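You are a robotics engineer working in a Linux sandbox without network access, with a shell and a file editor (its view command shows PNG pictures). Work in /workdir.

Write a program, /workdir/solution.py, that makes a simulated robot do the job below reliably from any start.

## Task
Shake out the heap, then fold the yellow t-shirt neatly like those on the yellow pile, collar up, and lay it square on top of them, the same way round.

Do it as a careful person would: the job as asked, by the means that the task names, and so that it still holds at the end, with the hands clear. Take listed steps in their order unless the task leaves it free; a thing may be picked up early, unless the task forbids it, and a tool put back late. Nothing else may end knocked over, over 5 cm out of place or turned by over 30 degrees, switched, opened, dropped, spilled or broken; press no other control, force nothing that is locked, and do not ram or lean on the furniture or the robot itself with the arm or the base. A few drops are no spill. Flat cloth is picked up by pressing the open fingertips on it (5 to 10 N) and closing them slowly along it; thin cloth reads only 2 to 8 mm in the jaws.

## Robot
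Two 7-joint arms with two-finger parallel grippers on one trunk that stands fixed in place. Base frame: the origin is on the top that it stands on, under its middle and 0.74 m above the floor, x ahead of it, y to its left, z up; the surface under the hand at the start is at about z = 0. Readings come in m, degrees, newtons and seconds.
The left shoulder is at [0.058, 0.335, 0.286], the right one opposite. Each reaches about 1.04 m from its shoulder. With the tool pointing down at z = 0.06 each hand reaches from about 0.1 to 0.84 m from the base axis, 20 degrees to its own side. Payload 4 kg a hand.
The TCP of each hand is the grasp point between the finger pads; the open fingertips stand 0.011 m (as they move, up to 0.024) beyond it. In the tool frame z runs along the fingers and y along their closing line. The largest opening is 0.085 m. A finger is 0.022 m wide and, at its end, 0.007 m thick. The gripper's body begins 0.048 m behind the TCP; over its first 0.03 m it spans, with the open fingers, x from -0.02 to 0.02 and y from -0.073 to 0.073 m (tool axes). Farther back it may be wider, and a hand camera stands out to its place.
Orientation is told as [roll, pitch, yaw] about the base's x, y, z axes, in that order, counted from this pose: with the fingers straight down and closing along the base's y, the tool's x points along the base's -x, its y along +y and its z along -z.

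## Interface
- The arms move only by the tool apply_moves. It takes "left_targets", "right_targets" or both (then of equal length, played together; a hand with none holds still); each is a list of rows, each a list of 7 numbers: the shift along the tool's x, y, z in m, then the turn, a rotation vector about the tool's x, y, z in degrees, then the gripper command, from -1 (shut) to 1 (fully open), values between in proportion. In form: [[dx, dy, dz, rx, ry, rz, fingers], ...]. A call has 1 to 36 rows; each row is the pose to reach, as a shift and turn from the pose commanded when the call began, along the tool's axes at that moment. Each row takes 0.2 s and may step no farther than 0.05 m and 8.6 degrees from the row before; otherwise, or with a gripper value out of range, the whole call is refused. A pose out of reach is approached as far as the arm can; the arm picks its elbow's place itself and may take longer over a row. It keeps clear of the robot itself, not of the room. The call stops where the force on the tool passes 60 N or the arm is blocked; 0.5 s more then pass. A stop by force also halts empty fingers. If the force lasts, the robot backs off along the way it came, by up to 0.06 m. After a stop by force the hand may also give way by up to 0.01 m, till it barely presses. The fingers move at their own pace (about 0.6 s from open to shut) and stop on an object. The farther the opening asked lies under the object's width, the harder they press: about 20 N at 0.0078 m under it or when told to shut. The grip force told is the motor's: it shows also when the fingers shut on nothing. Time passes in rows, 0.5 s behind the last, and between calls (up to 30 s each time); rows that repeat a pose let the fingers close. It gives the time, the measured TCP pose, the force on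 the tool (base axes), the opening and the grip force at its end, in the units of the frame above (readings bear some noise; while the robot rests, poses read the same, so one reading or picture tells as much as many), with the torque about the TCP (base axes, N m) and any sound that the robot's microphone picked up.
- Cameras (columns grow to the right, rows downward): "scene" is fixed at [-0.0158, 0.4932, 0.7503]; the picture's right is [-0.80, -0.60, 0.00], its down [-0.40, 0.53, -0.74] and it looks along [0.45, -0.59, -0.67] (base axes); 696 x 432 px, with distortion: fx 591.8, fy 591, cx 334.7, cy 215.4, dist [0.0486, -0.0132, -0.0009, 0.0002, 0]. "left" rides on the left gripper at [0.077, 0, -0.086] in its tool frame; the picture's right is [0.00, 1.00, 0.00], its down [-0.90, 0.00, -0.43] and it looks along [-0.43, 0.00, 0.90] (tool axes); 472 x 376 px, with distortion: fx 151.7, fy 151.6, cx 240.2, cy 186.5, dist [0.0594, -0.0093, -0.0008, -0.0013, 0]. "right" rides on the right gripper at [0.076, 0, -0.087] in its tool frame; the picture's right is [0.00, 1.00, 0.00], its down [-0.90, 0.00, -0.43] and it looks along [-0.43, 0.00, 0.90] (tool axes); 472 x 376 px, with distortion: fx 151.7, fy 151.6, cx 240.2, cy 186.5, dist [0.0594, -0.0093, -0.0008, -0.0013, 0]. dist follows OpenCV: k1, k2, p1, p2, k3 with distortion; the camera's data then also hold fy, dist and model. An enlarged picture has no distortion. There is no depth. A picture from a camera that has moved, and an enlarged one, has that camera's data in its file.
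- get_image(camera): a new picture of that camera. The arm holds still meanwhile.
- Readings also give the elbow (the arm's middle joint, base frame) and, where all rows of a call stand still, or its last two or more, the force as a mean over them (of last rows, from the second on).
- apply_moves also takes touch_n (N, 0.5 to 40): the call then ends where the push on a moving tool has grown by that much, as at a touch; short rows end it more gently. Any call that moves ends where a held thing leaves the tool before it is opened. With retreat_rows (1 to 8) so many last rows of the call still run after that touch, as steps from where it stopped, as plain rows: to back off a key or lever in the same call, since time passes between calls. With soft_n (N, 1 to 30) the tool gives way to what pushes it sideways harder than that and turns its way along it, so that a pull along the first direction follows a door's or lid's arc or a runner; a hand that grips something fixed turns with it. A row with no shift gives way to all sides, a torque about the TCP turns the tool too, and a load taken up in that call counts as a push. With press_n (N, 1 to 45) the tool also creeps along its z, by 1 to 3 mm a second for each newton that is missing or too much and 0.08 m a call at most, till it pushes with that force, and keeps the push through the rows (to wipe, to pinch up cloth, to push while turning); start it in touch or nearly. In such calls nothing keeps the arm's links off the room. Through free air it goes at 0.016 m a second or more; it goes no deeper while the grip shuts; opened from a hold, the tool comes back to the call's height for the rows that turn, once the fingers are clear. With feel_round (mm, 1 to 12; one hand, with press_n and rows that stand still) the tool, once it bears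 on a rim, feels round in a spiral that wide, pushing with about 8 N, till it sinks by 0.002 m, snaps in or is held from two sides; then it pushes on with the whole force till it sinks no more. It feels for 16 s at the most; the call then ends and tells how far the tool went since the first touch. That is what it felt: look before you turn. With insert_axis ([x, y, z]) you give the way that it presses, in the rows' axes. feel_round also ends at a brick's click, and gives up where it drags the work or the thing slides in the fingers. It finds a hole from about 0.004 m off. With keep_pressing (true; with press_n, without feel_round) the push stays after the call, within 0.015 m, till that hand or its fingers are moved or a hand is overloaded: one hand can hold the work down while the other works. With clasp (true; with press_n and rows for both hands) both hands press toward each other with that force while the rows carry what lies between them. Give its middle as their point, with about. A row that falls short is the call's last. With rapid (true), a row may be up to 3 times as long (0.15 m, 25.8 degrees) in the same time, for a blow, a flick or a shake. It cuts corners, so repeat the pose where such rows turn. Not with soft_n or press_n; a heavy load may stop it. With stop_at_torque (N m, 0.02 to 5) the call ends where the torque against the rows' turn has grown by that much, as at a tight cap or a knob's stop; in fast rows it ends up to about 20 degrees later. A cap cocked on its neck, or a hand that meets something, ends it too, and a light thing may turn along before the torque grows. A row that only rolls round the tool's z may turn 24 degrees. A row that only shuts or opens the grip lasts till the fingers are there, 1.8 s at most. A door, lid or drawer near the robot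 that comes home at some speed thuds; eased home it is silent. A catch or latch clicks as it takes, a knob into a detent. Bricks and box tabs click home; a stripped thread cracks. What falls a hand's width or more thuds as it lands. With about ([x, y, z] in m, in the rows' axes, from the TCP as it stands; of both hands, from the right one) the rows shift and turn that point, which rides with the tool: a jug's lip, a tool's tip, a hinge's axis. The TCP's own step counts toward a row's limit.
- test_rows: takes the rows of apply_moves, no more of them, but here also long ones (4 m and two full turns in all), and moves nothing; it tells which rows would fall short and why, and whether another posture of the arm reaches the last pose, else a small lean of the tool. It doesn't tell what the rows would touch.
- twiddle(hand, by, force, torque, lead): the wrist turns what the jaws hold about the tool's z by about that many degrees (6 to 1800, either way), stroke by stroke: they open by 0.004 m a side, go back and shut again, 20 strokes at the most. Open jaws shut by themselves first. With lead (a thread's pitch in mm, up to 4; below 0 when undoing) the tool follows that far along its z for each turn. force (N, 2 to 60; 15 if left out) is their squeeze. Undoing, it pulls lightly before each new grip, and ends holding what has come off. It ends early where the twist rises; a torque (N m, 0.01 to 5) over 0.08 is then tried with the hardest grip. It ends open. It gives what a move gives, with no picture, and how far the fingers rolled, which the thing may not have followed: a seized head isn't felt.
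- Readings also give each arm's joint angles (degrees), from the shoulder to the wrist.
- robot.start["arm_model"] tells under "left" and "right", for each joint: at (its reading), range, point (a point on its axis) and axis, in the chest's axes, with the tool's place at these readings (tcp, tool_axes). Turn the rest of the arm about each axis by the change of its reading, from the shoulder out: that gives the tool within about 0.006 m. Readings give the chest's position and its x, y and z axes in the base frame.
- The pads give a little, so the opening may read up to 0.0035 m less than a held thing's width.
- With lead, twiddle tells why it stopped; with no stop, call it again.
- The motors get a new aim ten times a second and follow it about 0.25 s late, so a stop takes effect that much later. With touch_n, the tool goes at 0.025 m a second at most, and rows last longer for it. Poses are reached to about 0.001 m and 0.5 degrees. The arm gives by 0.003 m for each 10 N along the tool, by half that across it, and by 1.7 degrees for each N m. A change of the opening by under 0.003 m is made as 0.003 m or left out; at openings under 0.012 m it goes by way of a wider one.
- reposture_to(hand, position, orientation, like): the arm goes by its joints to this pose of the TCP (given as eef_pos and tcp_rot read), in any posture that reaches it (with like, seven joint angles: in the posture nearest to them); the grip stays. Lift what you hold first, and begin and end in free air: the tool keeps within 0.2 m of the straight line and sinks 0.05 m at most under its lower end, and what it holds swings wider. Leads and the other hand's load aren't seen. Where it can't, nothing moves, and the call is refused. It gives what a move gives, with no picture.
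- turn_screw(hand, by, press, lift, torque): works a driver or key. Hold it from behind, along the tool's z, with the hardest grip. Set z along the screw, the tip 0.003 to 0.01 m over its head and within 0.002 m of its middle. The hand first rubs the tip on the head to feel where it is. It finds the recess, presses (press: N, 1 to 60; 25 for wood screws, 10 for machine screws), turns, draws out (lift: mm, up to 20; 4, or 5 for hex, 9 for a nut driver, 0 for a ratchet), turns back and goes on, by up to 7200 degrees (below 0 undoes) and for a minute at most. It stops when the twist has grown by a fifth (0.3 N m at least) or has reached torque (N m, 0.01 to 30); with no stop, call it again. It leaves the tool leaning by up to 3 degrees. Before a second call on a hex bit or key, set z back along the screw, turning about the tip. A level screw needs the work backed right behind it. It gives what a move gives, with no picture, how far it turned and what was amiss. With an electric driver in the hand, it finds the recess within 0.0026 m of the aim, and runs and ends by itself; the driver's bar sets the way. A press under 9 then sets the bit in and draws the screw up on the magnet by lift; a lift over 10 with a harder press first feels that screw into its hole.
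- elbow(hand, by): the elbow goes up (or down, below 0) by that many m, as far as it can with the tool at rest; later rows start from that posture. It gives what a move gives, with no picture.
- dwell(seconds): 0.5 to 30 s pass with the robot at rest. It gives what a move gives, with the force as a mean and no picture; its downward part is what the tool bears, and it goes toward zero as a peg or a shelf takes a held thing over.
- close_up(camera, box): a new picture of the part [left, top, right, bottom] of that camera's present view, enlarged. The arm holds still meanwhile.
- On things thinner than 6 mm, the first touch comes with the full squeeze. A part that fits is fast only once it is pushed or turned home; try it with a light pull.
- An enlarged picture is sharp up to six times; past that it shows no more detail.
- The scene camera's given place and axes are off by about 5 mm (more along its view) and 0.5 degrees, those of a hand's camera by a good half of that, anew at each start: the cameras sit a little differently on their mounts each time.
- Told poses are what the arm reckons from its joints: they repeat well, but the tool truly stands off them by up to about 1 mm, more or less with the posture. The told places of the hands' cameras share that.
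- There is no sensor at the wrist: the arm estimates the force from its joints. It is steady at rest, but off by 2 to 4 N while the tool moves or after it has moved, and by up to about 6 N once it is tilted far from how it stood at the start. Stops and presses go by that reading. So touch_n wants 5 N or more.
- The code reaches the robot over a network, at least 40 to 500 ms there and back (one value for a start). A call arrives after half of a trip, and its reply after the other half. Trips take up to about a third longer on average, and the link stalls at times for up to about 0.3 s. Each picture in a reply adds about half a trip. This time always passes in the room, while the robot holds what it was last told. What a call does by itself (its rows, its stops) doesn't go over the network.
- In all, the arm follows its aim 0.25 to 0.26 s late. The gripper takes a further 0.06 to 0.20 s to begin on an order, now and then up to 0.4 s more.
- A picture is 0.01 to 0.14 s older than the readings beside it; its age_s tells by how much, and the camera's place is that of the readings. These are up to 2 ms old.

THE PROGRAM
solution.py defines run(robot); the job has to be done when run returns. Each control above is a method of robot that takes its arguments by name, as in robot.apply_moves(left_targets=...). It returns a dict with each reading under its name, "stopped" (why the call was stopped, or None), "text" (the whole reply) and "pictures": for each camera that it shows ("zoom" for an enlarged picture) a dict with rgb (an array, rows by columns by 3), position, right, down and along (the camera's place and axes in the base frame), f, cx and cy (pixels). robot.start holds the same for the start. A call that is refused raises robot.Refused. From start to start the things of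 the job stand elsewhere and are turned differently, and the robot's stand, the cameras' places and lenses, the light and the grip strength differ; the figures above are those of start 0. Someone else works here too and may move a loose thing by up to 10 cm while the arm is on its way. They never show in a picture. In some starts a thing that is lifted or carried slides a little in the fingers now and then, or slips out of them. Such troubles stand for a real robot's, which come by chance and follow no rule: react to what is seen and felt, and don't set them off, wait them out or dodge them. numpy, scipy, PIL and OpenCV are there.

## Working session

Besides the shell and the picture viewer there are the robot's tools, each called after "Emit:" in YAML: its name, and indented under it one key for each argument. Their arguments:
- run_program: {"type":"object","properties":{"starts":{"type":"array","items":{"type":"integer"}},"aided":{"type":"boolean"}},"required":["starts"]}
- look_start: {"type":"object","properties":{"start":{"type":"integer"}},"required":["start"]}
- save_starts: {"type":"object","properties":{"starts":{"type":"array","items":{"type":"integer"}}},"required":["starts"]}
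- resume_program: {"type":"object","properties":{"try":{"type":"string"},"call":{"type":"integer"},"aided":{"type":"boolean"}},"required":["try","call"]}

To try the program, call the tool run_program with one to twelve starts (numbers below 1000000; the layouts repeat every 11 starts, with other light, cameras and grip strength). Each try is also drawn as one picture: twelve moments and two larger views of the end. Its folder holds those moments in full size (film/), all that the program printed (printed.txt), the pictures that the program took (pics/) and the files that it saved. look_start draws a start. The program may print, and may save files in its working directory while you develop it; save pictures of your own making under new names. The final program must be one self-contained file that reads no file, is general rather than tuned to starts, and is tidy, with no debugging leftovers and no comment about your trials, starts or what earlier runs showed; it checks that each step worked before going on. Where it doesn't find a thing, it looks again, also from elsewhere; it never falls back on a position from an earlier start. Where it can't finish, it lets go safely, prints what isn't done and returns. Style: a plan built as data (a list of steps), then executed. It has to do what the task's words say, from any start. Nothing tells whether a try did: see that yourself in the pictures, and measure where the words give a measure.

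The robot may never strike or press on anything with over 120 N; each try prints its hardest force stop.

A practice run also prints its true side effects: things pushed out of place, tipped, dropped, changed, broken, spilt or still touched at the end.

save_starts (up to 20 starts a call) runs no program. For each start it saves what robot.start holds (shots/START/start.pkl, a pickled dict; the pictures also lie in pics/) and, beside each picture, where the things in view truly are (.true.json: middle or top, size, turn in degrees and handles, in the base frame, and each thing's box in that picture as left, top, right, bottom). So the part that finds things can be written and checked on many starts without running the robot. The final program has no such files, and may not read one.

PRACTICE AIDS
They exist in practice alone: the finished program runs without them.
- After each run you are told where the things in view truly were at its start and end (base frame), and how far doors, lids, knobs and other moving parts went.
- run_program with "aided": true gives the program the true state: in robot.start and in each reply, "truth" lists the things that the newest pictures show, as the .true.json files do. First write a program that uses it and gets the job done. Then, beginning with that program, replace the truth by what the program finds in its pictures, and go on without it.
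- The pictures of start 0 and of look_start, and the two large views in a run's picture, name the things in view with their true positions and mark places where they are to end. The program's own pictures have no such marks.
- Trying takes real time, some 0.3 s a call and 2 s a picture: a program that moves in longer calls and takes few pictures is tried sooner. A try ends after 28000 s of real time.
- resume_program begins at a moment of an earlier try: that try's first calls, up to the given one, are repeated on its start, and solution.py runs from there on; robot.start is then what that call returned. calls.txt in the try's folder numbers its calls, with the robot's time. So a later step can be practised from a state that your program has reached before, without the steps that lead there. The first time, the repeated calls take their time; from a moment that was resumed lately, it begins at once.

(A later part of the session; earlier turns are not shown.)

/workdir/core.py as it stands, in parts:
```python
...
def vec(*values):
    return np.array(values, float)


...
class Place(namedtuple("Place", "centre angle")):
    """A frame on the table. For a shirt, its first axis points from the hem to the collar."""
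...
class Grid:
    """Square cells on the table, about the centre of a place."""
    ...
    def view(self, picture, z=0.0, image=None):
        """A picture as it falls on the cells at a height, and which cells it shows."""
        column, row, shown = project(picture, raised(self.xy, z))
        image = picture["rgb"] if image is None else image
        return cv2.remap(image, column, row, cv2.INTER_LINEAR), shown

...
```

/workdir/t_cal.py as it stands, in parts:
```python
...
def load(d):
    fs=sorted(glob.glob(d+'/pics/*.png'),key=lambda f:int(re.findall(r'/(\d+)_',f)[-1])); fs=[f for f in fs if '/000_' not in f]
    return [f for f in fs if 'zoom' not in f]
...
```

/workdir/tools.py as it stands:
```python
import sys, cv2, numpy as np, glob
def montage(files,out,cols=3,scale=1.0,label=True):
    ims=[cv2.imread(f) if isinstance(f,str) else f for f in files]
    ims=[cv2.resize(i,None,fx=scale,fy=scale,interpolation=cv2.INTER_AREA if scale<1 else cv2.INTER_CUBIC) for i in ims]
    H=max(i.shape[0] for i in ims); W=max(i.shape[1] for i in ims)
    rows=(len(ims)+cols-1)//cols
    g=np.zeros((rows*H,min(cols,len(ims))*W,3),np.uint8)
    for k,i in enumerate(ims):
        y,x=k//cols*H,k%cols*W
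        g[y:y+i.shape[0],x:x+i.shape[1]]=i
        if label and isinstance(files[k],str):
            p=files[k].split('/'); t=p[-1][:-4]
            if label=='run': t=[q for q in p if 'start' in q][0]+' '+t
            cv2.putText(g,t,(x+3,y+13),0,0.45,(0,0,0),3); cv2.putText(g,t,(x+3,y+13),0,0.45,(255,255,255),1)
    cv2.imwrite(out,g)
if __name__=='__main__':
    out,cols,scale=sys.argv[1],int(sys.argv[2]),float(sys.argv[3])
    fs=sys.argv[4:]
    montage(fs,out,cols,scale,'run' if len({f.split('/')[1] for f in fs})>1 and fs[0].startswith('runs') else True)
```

View /workdir/tmp/m.png

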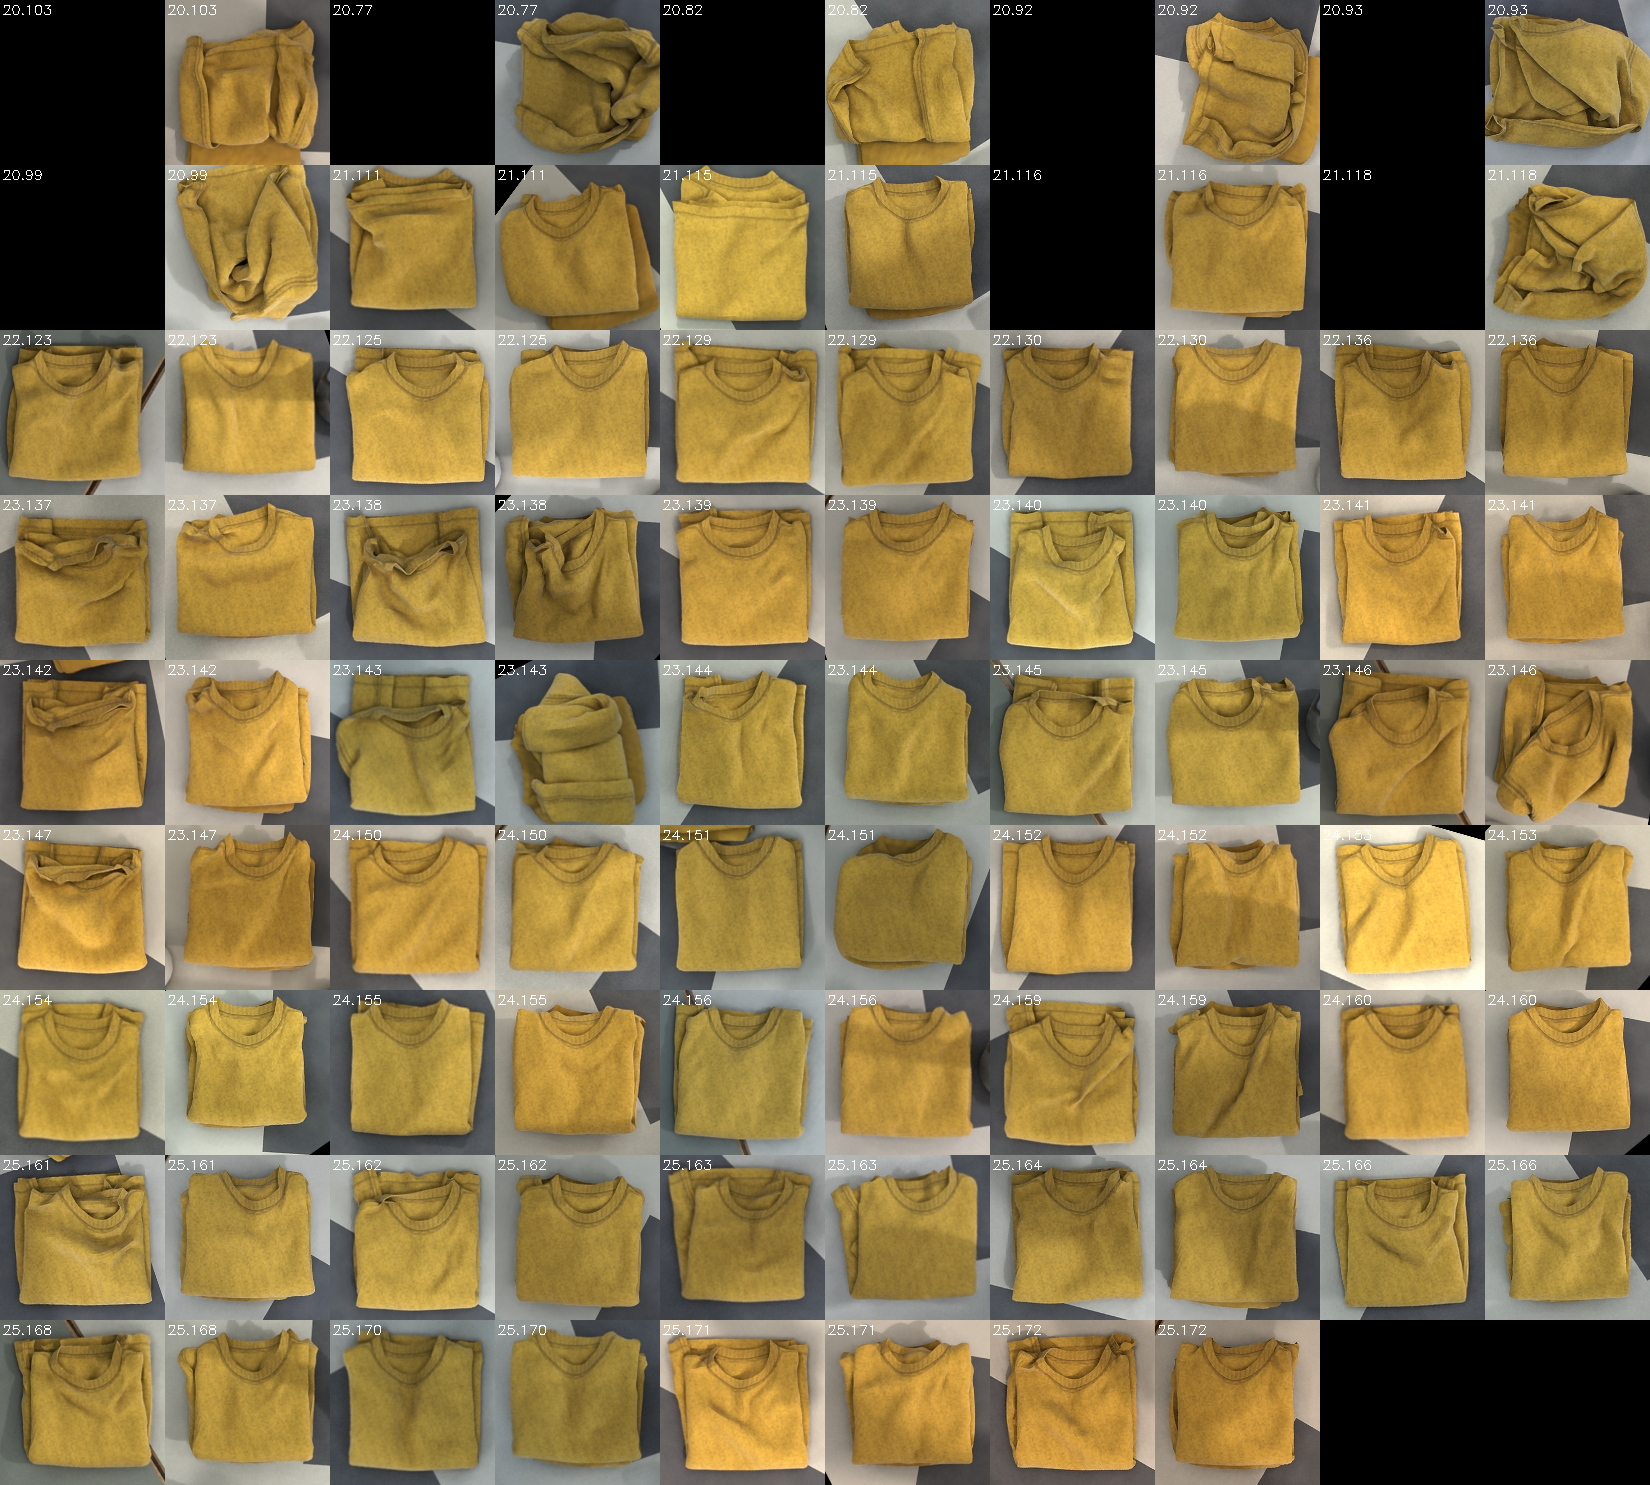

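```bash
cd /workdir; export OMP_NUM_THREADS=1 OPENBLAS_NUM_THREADS=1; for r in 022 025; do echo "#### $r"; grep -h -A14 "^def transfer" tmp/src_$r/f_*.py; grep -h -A7 "^def half_fold" tmp/src_$r/f_*.py; grep -h -A9 "^def taking" tmp/src_$r/f_*.py;  grep -h -A12 "def pinch" tmp/src_$r/h_*.py; grep -h -E "^(SHORTFALL|SHOULDER_BITE|FOLD_LINE|STRIP_GRIP|Grip)" tmp/src_$r/*.py; done
python3 - <<'E'
import pickle,glob
from core import *
from tools import montage
ims=[]
for k,n,a in ((125,17,3),(129,11,20),(136,18,3)):
    for j,z in ((n-2,.015),(n,.06)):
        p,tg,r,zz,t=pickle.load(open(f'runs/022_start{k}/o{j:02d}.pkl','rb')); P=Place(tg if z>.05 else vec(*t['centre'][:2]),a if z>.05 else 30)
        ims.append(np.ascontiguousarray(Grid(P,.115,.0008).view(p,z)[0][::-1,::-1,::-1]))
    ims.append(cv2.imread(f'runs/022_start{k}/film.png')[680:968,120:408])
montage(ims,'tmp/m.png',3,1)
E
```

```text
#### 022
def transfer(bundle, pile, hem=0.09, depth=0.165):
    """The haul that takes a folded shirt by its hem and shoulders and lays it on the pile."""
    grip = Grip(toward(bundle.angle), 0.058, 18, still=0.25)
    back, z = -toward(pile.angle), PILE_TOP + depth + 0.05

    def way(start, hands):
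        end = pile.at(PILE_SIZE[0] / 2 - 0.042, SIDES * span_of(start) / 2)
        up = lifting(start, -grip.outward * depth / 2, z)
        up += swing(up[-1].points, end, z, hands, back * 40)
        down = laying(end, back, depth, PILE_TOP + 0.01, up[-1].turn, back, 0.0, (50, 45, 40))
        return up + [down[0]._replace(z=z)], down
    return Haul(bundle.at(hem - SHORTFALL - BITE, SIDES * STRIP_GRIP), grip, way)

def half_fold(strip, hem=-HALF_LENGTH, shoulders=0.172):
    """The haul that lays the shoulders just short of the hem."""
    points = strip.at(shoulders - vec(0.032, 0.032), SIDES * STRIP_GRIP)
    crease = strip.at(np.mean(hem + shoulders + SHORTFALL) / 2)
    return folding(points, Grip(toward(strip.angle), 0.04), crease, 0.014)


def transfer(bundle, pile, hem=0.09, depth=0.165):
def taking(points, grip):
    """The stop at which the open fingers stand on the cloth, the inner one on its point."""
    if grip.outward is None:
        return Stop(points, grip.floor + 0.007, slack=PLUCKING)
    sine = np.sin(np.radians(grip.lean))
    return Stop(points + grip.outward * grip.opening / 2,
                grip.floor + 0.005 + (grip.opening / 2 + 0.007) * sine,
                lean=-grip.outward * grip.lean, slack=PINCHING)


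    def pinch(self, grip, hands, outward):
        """Presses the open fingers on the cloth and shuts them, the inner one nearly at rest."""
        start, shift = self.poses(), np.zeros((2, 6))
        shift[:, :2] = 0.2 * tool_axes(start)[:, 1, :2] if grip.outward is None else -outward * grip.still
        shift[:, 2] = -np.sin(np.radians(grip.lean))
        shares = [0, 0, 0, 0, 0.2, 0.4, 0.6, 0.8, 1, 1, 1]
        self.play([start + shift * share * grip.opening / 2 for share in shares],
                  [self.openings(hands, grip.opening * (1 - share)) for share in shares],
                  hands, **({"press_n": grip.press} if grip.press else {}))

    def take(self, points, grip, hold):
        """Takes hold of the cloth; a hand that misses it tries farther in. Gives the gripped points."""
        self.travel(route_of([taking(points, grip)], hold)[0], self.openings(hold.hands, grip.opening))
FOLD_LINE = 0.088                    # the side folds, from the middle of the shirt
STRIP_GRIP = 0.072                   # the two grips on the folded strip, from its middle
Grip = namedtuple("Grip", "outward opening lean floor still press", defaults=(None, 0.04, 0, 0.0, 0.6, 7))
SHORTFALL = 0.02                     # of the shoulders from the hem, so that both can be taken
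#### 025
def transfer(bundle, pile, hem=0.09, depth=0.16):
    """The haul that takes a folded shirt by its hem and shoulders and lays it on the pile."""
    grip = Grip(toward(bundle.angle), 0.05, 7, BOTH_HALVES + 0.0012)
    back, z = -toward(pile.angle), PILE_TOP + depth + 0.05

    def way(start, hands):
        end = pile.at(*bundle.local(start).T) - back * 0.012
        up = lifting(start, -grip.outward * depth / 2, z)
        up += swing(up[-1].points, end, z, hands, back * 40)
        down = laying(end, back, depth, PILE_TOP + 0.01, up[-1].turn, back, 0.0, (50, 45, 40))
        return up + [down[0]._replace(z=z)], down
    return Haul(bundle.at(hem - 0.058, SIDES * STRIP_GRIP), grip, way)

def half_fold(strip, grips=SIDES * STRIP_GRIP, hem=-HALF_LENGTH, shoulders=vec(0.172, 0.172)):
    """The haul that lays the shoulders just short of the hem."""
    crease = strip.at((hem + shoulders + SHORTFALL) / 2, grips)
    return folding(strip.at(shoulders - BITE, grips), Grip(toward(strip.angle), 0.04), crease, 0.014)


def transfer(bundle, pile, hem=0.09, depth=0.16):
    """The haul that takes a folded shirt by its hem and shoulders and lays it on the pile."""
def taking(points, grip):
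    """The stop at which the open fingers stand on the cloth, the inner one on its point."""
    if grip.outward is None:
        return Stop(points, grip.floor + 0.007, slack=PLUCKING)
    sine = np.sin(np.radians(grip.lean))
    return Stop(points + grip.outward * grip.opening / 2,
                grip.floor + 0.005 + (grip.opening / 2 + 0.007) * sine,
                lean=-grip.outward * grip.lean, slack=PINCHING)


    def pinch(self, grip, hands, outward):
        """Presses the open fingers on the cloth and shuts them, the inner one nearly at rest."""
        start, shift = self.poses(), np.zeros((2, 6))
        shift[:, :2] = 0.2 * tool_axes(start)[:, 1, :2] if grip.outward is None else -0.6 * outward
        shift[:, 2] = -np.sin(np.radians(grip.lean))
        shares = [0, 0, 0, 0, 0.2, 0.4, 0.6, 0.8, 1, 1, 1]
        self.play([start + shift * share * grip.opening / 2 for share in shares],
                  [self.openings(hands, grip.opening * (1 - share)) for share in shares],
                  hands, **({"press_n": grip.press} if grip.press else {}))

    def take(self, points, grip, hold):
        """Takes hold of the cloth; a hand that misses it tries farther in. Gives the gripped points."""
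        self.travel(route_of([taking(points, grip)], hold)[0], self.openings(hold.hands, grip.opening))
FOLD_LINE = 0.085                    # the side folds, from the middle of the shirt
STRIP_GRIP = 0.07                    # the two grips on the folded strip, from its middle
Grip = namedtuple("Grip", "outward opening lean thick floor press", defaults=(None, 0.04, 0, FIRM, 0.0, 7))
SHORTFALL = 0.016                    # of the shoulders from the hem, so that both can be taken
```

View /workdir/tmp/m.png

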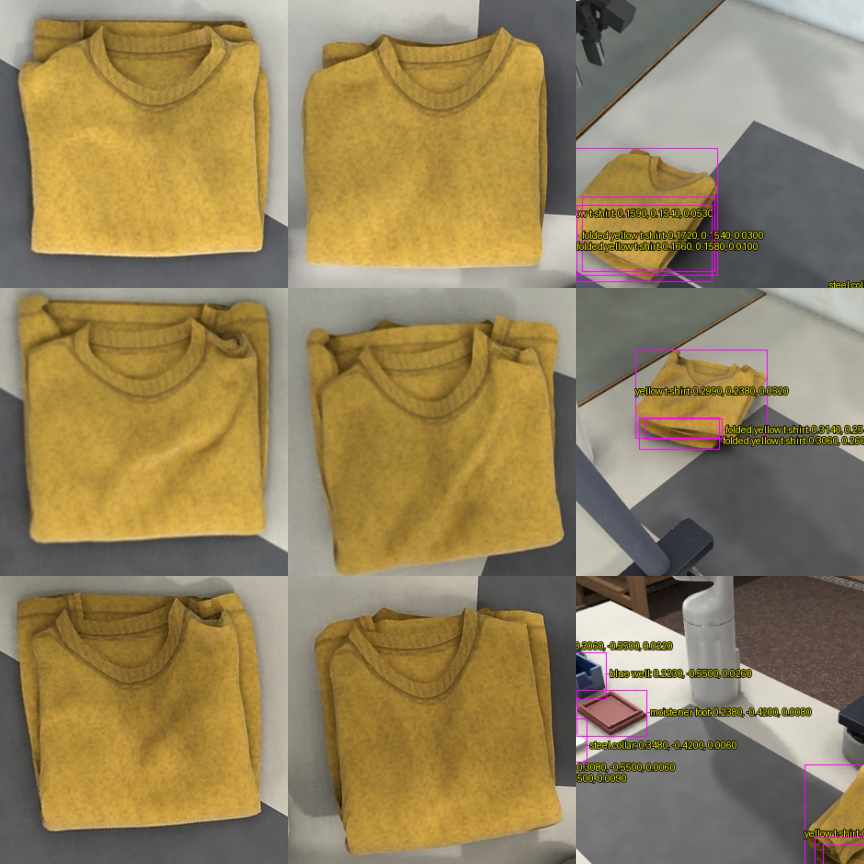

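```bash
cd /workdir && cmp solution.py runs/035_start197/solution.py && echo same && wc -l src/*.py && cat src/i_job.py
```

```text
same
   74 src/a_base.py
  397 src/b_arms.py
  153 src/c_see.py
  114 src/d_room.py
  283 src/e_cloth.py
  221 src/f_haul.py
  121 src/g_layout.py
  151 src/h_handle.py
  287 src/i_job.py
 1801 total

# ---------------------------------------------------------------- the job

# Where the hands look round from: x, distance from the middle, turn and forward lean.
STATIONS = vec((0.3, 0.24, 120, 0), (0.3, 0.24, 50, 0), (0.3, 0.26, 0, 26), (0.3, 0.17, 0, 26),
               (0.23, 0.215, 0, 26))
EASY, HARDEST = 70, 900              # costs of holds
MOST_LIFTS = 20
HEAP_GRIPS = (Grip(opening=0.055, floor=0.033, press=0), Grip(opening=0.055, floor=0.02, press=0), Grip())


class Job:
    """What is known of the room and the shirt, and the steps that change it."""

    def __init__(self, robot):
        self.arms = Handler(robot)
        self.pile = self.layout = None
        self.centre = None           # where the shirt is thought to be
        self.left_at = None          # the points at which it was last let go
        self.shirt = None            # its place, once it lies flat
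        self.bundle = None           # and once it is folded
        self.outline = None          # its outline at the last look
        self.carried = None          # the hold on it, and the stops that are to lay it on the pile
        self.surveys = 0
        self.last_try = False        # whether the present step cannot be tried again

    def survey(self):
        arms = self.arms
        start, pictures = arms.poses(), []
        arms.go([arms.above(0.34)])
        self.surveys += 1
        for x, y, turn, lean in STATIONS + (self.surveys - 1) * vec(-0.02, 0.06, 15, 0):
            arms.go([{hand: aim(vec(x, y * SIDES[hand]), 0.43, 180 + np.sign(start[hand, 3] - 180) * turn,
                                (0.01, 0.01, 10, 8, 8), (lean, 0)) for hand in (0, 1)}])
            pictures += [arms.picture(hand) for hand in (0, 1)]
        arms.errors = mounting_errors(pictures)
        pictures = [corrected(picture, arms.errors[k % 2]) for k, picture in enumerate(pictures)]
        things = yellow_things(pictures)
        points = np.concatenate([surface_points(pictures[4 + hand::2]) for hand in (0, 1)])
        arms.room = Room(pictures, points, np.any(things, 0))
        outlines = sorted((arms.look(MAP.xy[thing].mean(0), 0.17, 0.03) for thing in things[:2]),
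                          key=Outline.squareness)
        pile = len(outlines) == 2 and as_folded(outlines[1], PILE_TOP, 0.04)
        if not pile:
            raise Trouble("the pile and the heap were not both found")
        self.centre = outlines[0].centre
        self.set_pile(pile)

    def set_pile(self, pile):
        self.pile = pile
        self.arms.room.set_pile(pile)
        if not self.layout or length(pile.centre - self.layout.pile.centre) > 0.03:
            self.layout = Layout(self.arms.room, pile)

    def look(self, radius=0.29, z=0.005):
        """The shirt's outline. A shirt that is nowhere beside the pile is taken to be on it."""
        try:
            outline = self.arms.look(self.centre, radius, z, self.pile)
        except Unseen:
            self.centre = self.pile.centre
            raise
        if has_moved(self.pile, self.arms.overview, outline):
            with contextlib.suppress(Trouble):
                self.find_pile_again()
                outline = self.arms.look(self.centre, radius, z, self.pile)
        self.centre = outline.centre
        return outline

    def take(self, *choices):
        """Takes hold for the easiest haul of the first list of hauls that has an easy one.

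        Gives the haul, the hold, and the stops that take the cloth up and lay it down.
        """
        tried = []
        for hauls in choices:
            tried += [(best_hold(haul, self.arms.room), haul) for haul in hauls]
            hold, haul = min(tried, key=lambda pair: pair[0].cost)
            if hold.cost < EASY:
                break
        if hold.cost > HARDEST:
            raise Trouble("the cloth lies where the hands cannot take it")
        return (haul, hold, *haul.way(self.arms.take(haul.points, haul.grip, hold), hold.hands))

    def shake_and_lay(self, haul, hold, up, down):
        """Lifts the shirt, stretches it if two hands hold it, shakes it and lays it down again."""
        arms = self.arms
        self.centre = up[-1].points.mean(0)
        arms.carry(up, hold)
        if haul.span:
            down = widened(down, min(arms.stretch(haul.span), span_of(down[0].points)))
        arms.shake(hold.hands)
        arms.carry(down, hold)
        self.left_at, self.bundle = arms.gripped(hold), None
        self.centre = (down[0].points + down[-1].points).mean(0) / 2
        arms.let_go(hold.hands)

    def lift(self, *choices):
        """Does the easiest of some hauls, with a shake. Gives the haul that it chose."""
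        haul, *rest = self.take(*choices)
        self.shake_and_lay(haul, *rest)
        return haul

    def by_one(self, points, grip=Grip(), depth=0.5):
        return [trailing(point, grip, self.layout.zone, side, depth) for point in points for side in SIDES]

    def shake_out(self):
        """Lifts the shirt by its middle, from the table or from the pile, and shakes it."""
        for grip in HEAP_GRIPS:
            if length(self.centre - self.pile.centre) < 0.08:
                grip = Grip(floor=PILE_TOP + 0.005)
            try:
                self.lift(self.by_one([self.centre], grip, 0.45))
                return
            except Trouble:
                self.put_down()
                with contextlib.suppress(Unseen):
                    self.look(0.2, 0.03)
        raise Trouble("the heap was not caught")

    def open_further(self, outline, history):
        """Lifts the shirt by two far tips; by one if it is bunched or two have gained nothing."""
        history.append((len(self.left_at), outline.area))
        hands, areas = zip(*history)
        far = outline.inside(outline.farthest(length(outline.edge - self.left_at.mean(0))))
        tips = vec(*(outline.inside(tip) for tip in next_tips(outline, self.left_at)))
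        bunched = hands[-1] == 1 and hands[-2:] != (1, 1) and span_of(tips) < 0.37
        stuck = hands[-3:] == (2, 2, 2) and areas[-1] < 1.08 * areas[-3]
        if bunched or stuck:
            self.lift(self.by_one([far]), self.by_one(tips))
        else:
            depth = abs((outline.edge - tips[0]) @ across(unit(tips[0] - tips[1]))).max()
            self.lift([by_tips(tips, outline.centre, self.layout.zone, np.clip(depth + 0.05, 0.32, 0.41))],
                      self.by_one(tips))

    def spread(self):
        """Works the shirt open until it lies flat and face down where it can be folded."""
        history, face = [], None
        lays = rumpled = mishaps = 0     # lays by the hem in a row, bad ones among them, failed lifts
        for _ in range(MOST_LIFTS):
            outline = self.look()
            hem = find_hem(outline)
            shirt = hem and open_shirt(outline, hem)
            face = face_of(outline, shirt) if shirt else face
            flat = shirt and lies_flat(outline, shirt)
            rumpled = 0 if flat or not lays else rumpled + (1 if outline.area > 0.8 * SHIRT_AREA else 2)
            try:
                if hem and mishaps < 2 and (rumpled < 2 or shirt and face):
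                    cost, haul = self.layout.hem_lay(outline, hem, face)
                    cost += 3 * 5 ** lays
                    if flat and lays and face == 0 and self.layout.folding_now(outline, shirt) < cost:
                        self.shirt, self.outline = shirt, outline
                        return
                    if shirt and face:
                        turning_cost, turning = self.layout.turn(outline, shirt)
                        if turning_cost < cost:
                            face, haul = 0, turning
                    haul = self.lift([haul], [haul._replace(grip=Grip())])
                    lays, history = 0 if haul.grip.outward is None else lays + 1, []
                else:
                    face, lays = None, 0
                    self.open_further(outline, history)
                mishaps = 0
            except Trouble:
                if mishaps == 3:
                    raise
                face, lays, mishaps = None, 0, mishaps + 1
                self.put_down()
        raise Trouble("the shirt did not come open")

    def fold(self, *hauls):
        """Does the first of some folds that is easy."""
        _, hold, up, down = self.take(*([haul] for haul in hauls))
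        self.arms.carry(up + down, hold, speed=0.6, rest=1)
        self.arms.check_hold(hold.hands)
        self.arms.let_go(hold.hands)

    def fold_side(self, side):
        edges = (steady_extent(self.outline, self.shirt, 1, SIDE_GRIPS) * side).max(1)
        self.fold(*(side_fold(self.shirt, side, np.clip(edges, HALF_WIDTH - 0.025, farthest))
                    for farthest in (0.25, SIDE_EDGES[1])))

    def check_sides(self, *sides):
        self.outline = self.look(0.24)
        if not all(folded_to(self.outline, self.shirt, side) for side in sides):
            raise Trouble("a side is not folded straight")

    def fold_in_half(self):
        strip = centred(self.outline, self.shirt, np.linspace(-0.18, 0.12, 16))
        grips = steady_extent(self.outline, strip, 1, vec(0.14))[0, ::-1] - SIDES * 0.014
        self.fold(half_fold(strip, grips, steady_extent(self.outline, strip, 0, grips)[:, 1]))
        self.centre = strip.at(-0.1)

    def check_folded(self):
        self.outline = self.look(0.17, 0.012)
        self.bundle = as_folded(self.outline, 0.02, 0.03)
        if not self.bundle or abs(wrapped(self.bundle.angle - self.shirt.angle - 180)) > 20:
            raise Trouble("the shirt is not folded neatly")

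    def find_pile_again(self):
        for radius in (0.15, 0.25):
            pile = as_folded(self.arms.look(self.pile.centre, radius, 0.03, self.bundle), PILE_TOP, 0.04)
            if pile:
                self.set_pile(pile)
                return
        raise Trouble("the pile is not to be seen")

    def take_up(self):
        arms = self.arms
        hem = steady_extent(self.outline, self.bundle, 0, SIDES * STRIP_GRIP)[:, 1]
        _, hold, up, down = self.take([transfer(self.bundle, self.pile, hem)])
        for stops in (up[:2], up[2:] + down[:1]):
            arms.carry(stops, hold, rest=3)
            arms.check_hold(hold.hands, THINNEST if self.last_try else BOTH_HALVES)
        self.carried = hold, down[1:]

    def lay_on_pile(self):
        arms, (hold, down) = self.arms, self.carried
        self.centre = self.pile.centre
        arms.carry(down, hold, speed=0.55)
        arms.let_go(hold.hands, 0.04)

    def check_pile(self):
        outline = self.arms.look(self.centre, 0.17, PILE_TOP + 0.015)
        faults = faults_on_pile(outline, self.arms.look_again(self.centre, 0.17), self.pile)
        if faults:
            raise Trouble("the shirt on the pile is " + " and ".join(faults))

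    def put_down(self):
        """Lays what the hands still hold across the free table, and opens them."""
        arms = self.arms
        shut = [hand for hand in (0, 1) if arms.opening[hand] == 0]
        with contextlib.suppress(Trouble, arms.robot.Refused):
            for hand in shut:
                if arms.width(hand) >= THINNEST and arms.poses()[hand, 2] > 0.1:
                    arms.play([arms.poses()] * 3, arms.openings([1 - hand], 0.04), [1 - hand])
                    arms.go([{hand: Aim(arms.poses()[hand], CARRYING), 1 - hand: aside(1 - hand)}])
                    hold = Hold(0, (hand,), (None,))
                    haul = self.by_one(arms.gripped(hold))[hand]
                    up, down = haul.way(haul.points, hold.hands)
                    self.shake_and_lay(haul, hold, up[1:], down)
                    return
        with contextlib.suppress(Trouble, arms.robot.Refused):
            arms.let_go(tuple(shut) or (0, 1))
        arms.untwist()


# A step, and the steps to go back to when it fails for the first time, the second time and so on.
Step = namedtuple("Step", "name action arguments fallbacks")
SURVEY = "find the pile and the heap"
SHAKE = "shake out the heap"
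SPREAD = "spread the shirt face down"
ONE_SIDE = "see that one side is folded"
BOTH_SIDES = "see that both sides are folded"
FOLDED = "see that the shirt is folded"
FIND = "find the pile again"
PLAN = [
    Step(SURVEY, Job.survey, (), [SURVEY] * 2),
    Step(SHAKE, Job.shake_out, (), [SHAKE] * 2),
    Step(SPREAD, Job.spread, (), [SHAKE] * 3),
    Step("fold in one side", Job.fold_side, (1,), [SPREAD, SPREAD, SHAKE] * 2),
    Step(ONE_SIDE, Job.check_sides, (1,), [SPREAD, SPREAD, SHAKE] * 2),
    Step("fold in the other side", Job.fold_side, (-1,), [ONE_SIDE, SPREAD, SHAKE] * 2),
    Step(BOTH_SIDES, Job.check_sides, (1, -1), [SPREAD, SPREAD, SHAKE] * 2),
    Step("fold the collar down to the hem", Job.fold_in_half, (), [BOTH_SIDES, BOTH_SIDES, SHAKE] * 2),
    Step(FOLDED, Job.check_folded, (), [SPREAD, SPREAD, SHAKE] * 2),
    Step(FIND, Job.find_pile_again, (), [FIND] * 2),
    Step("take up the folded shirt", Job.take_up, (), [FOLDED, FOLDED, SHAKE] * 2),
    Step("lay it on the pile", Job.lay_on_pile, (), [SHAKE] * 3),
    Step("see that it lies smooth and square", Job.check_pile, (), [SHAKE] * 4),
]


def run(robot):
    job, names, index = Job(robot), [step.name for step in PLAN], 0
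    fallbacks = [list(step.fallbacks) for step in PLAN]
    while index < len(PLAN):
        step, job.last_try = PLAN[index], not fallbacks[index]
        try:
            step.action(job, *step.arguments)
            index += 1
        except (Trouble, robot.Refused) as trouble:
            job.put_down()
            if job.last_try:
                print(f"Not done: {', '.join(names[index:])} ({trouble}).")
                return
            index = names.index(fallbacks[index].pop(0))
            print(f"Could not {step.name} ({trouble}). Going back to: {names[index]}.")
```

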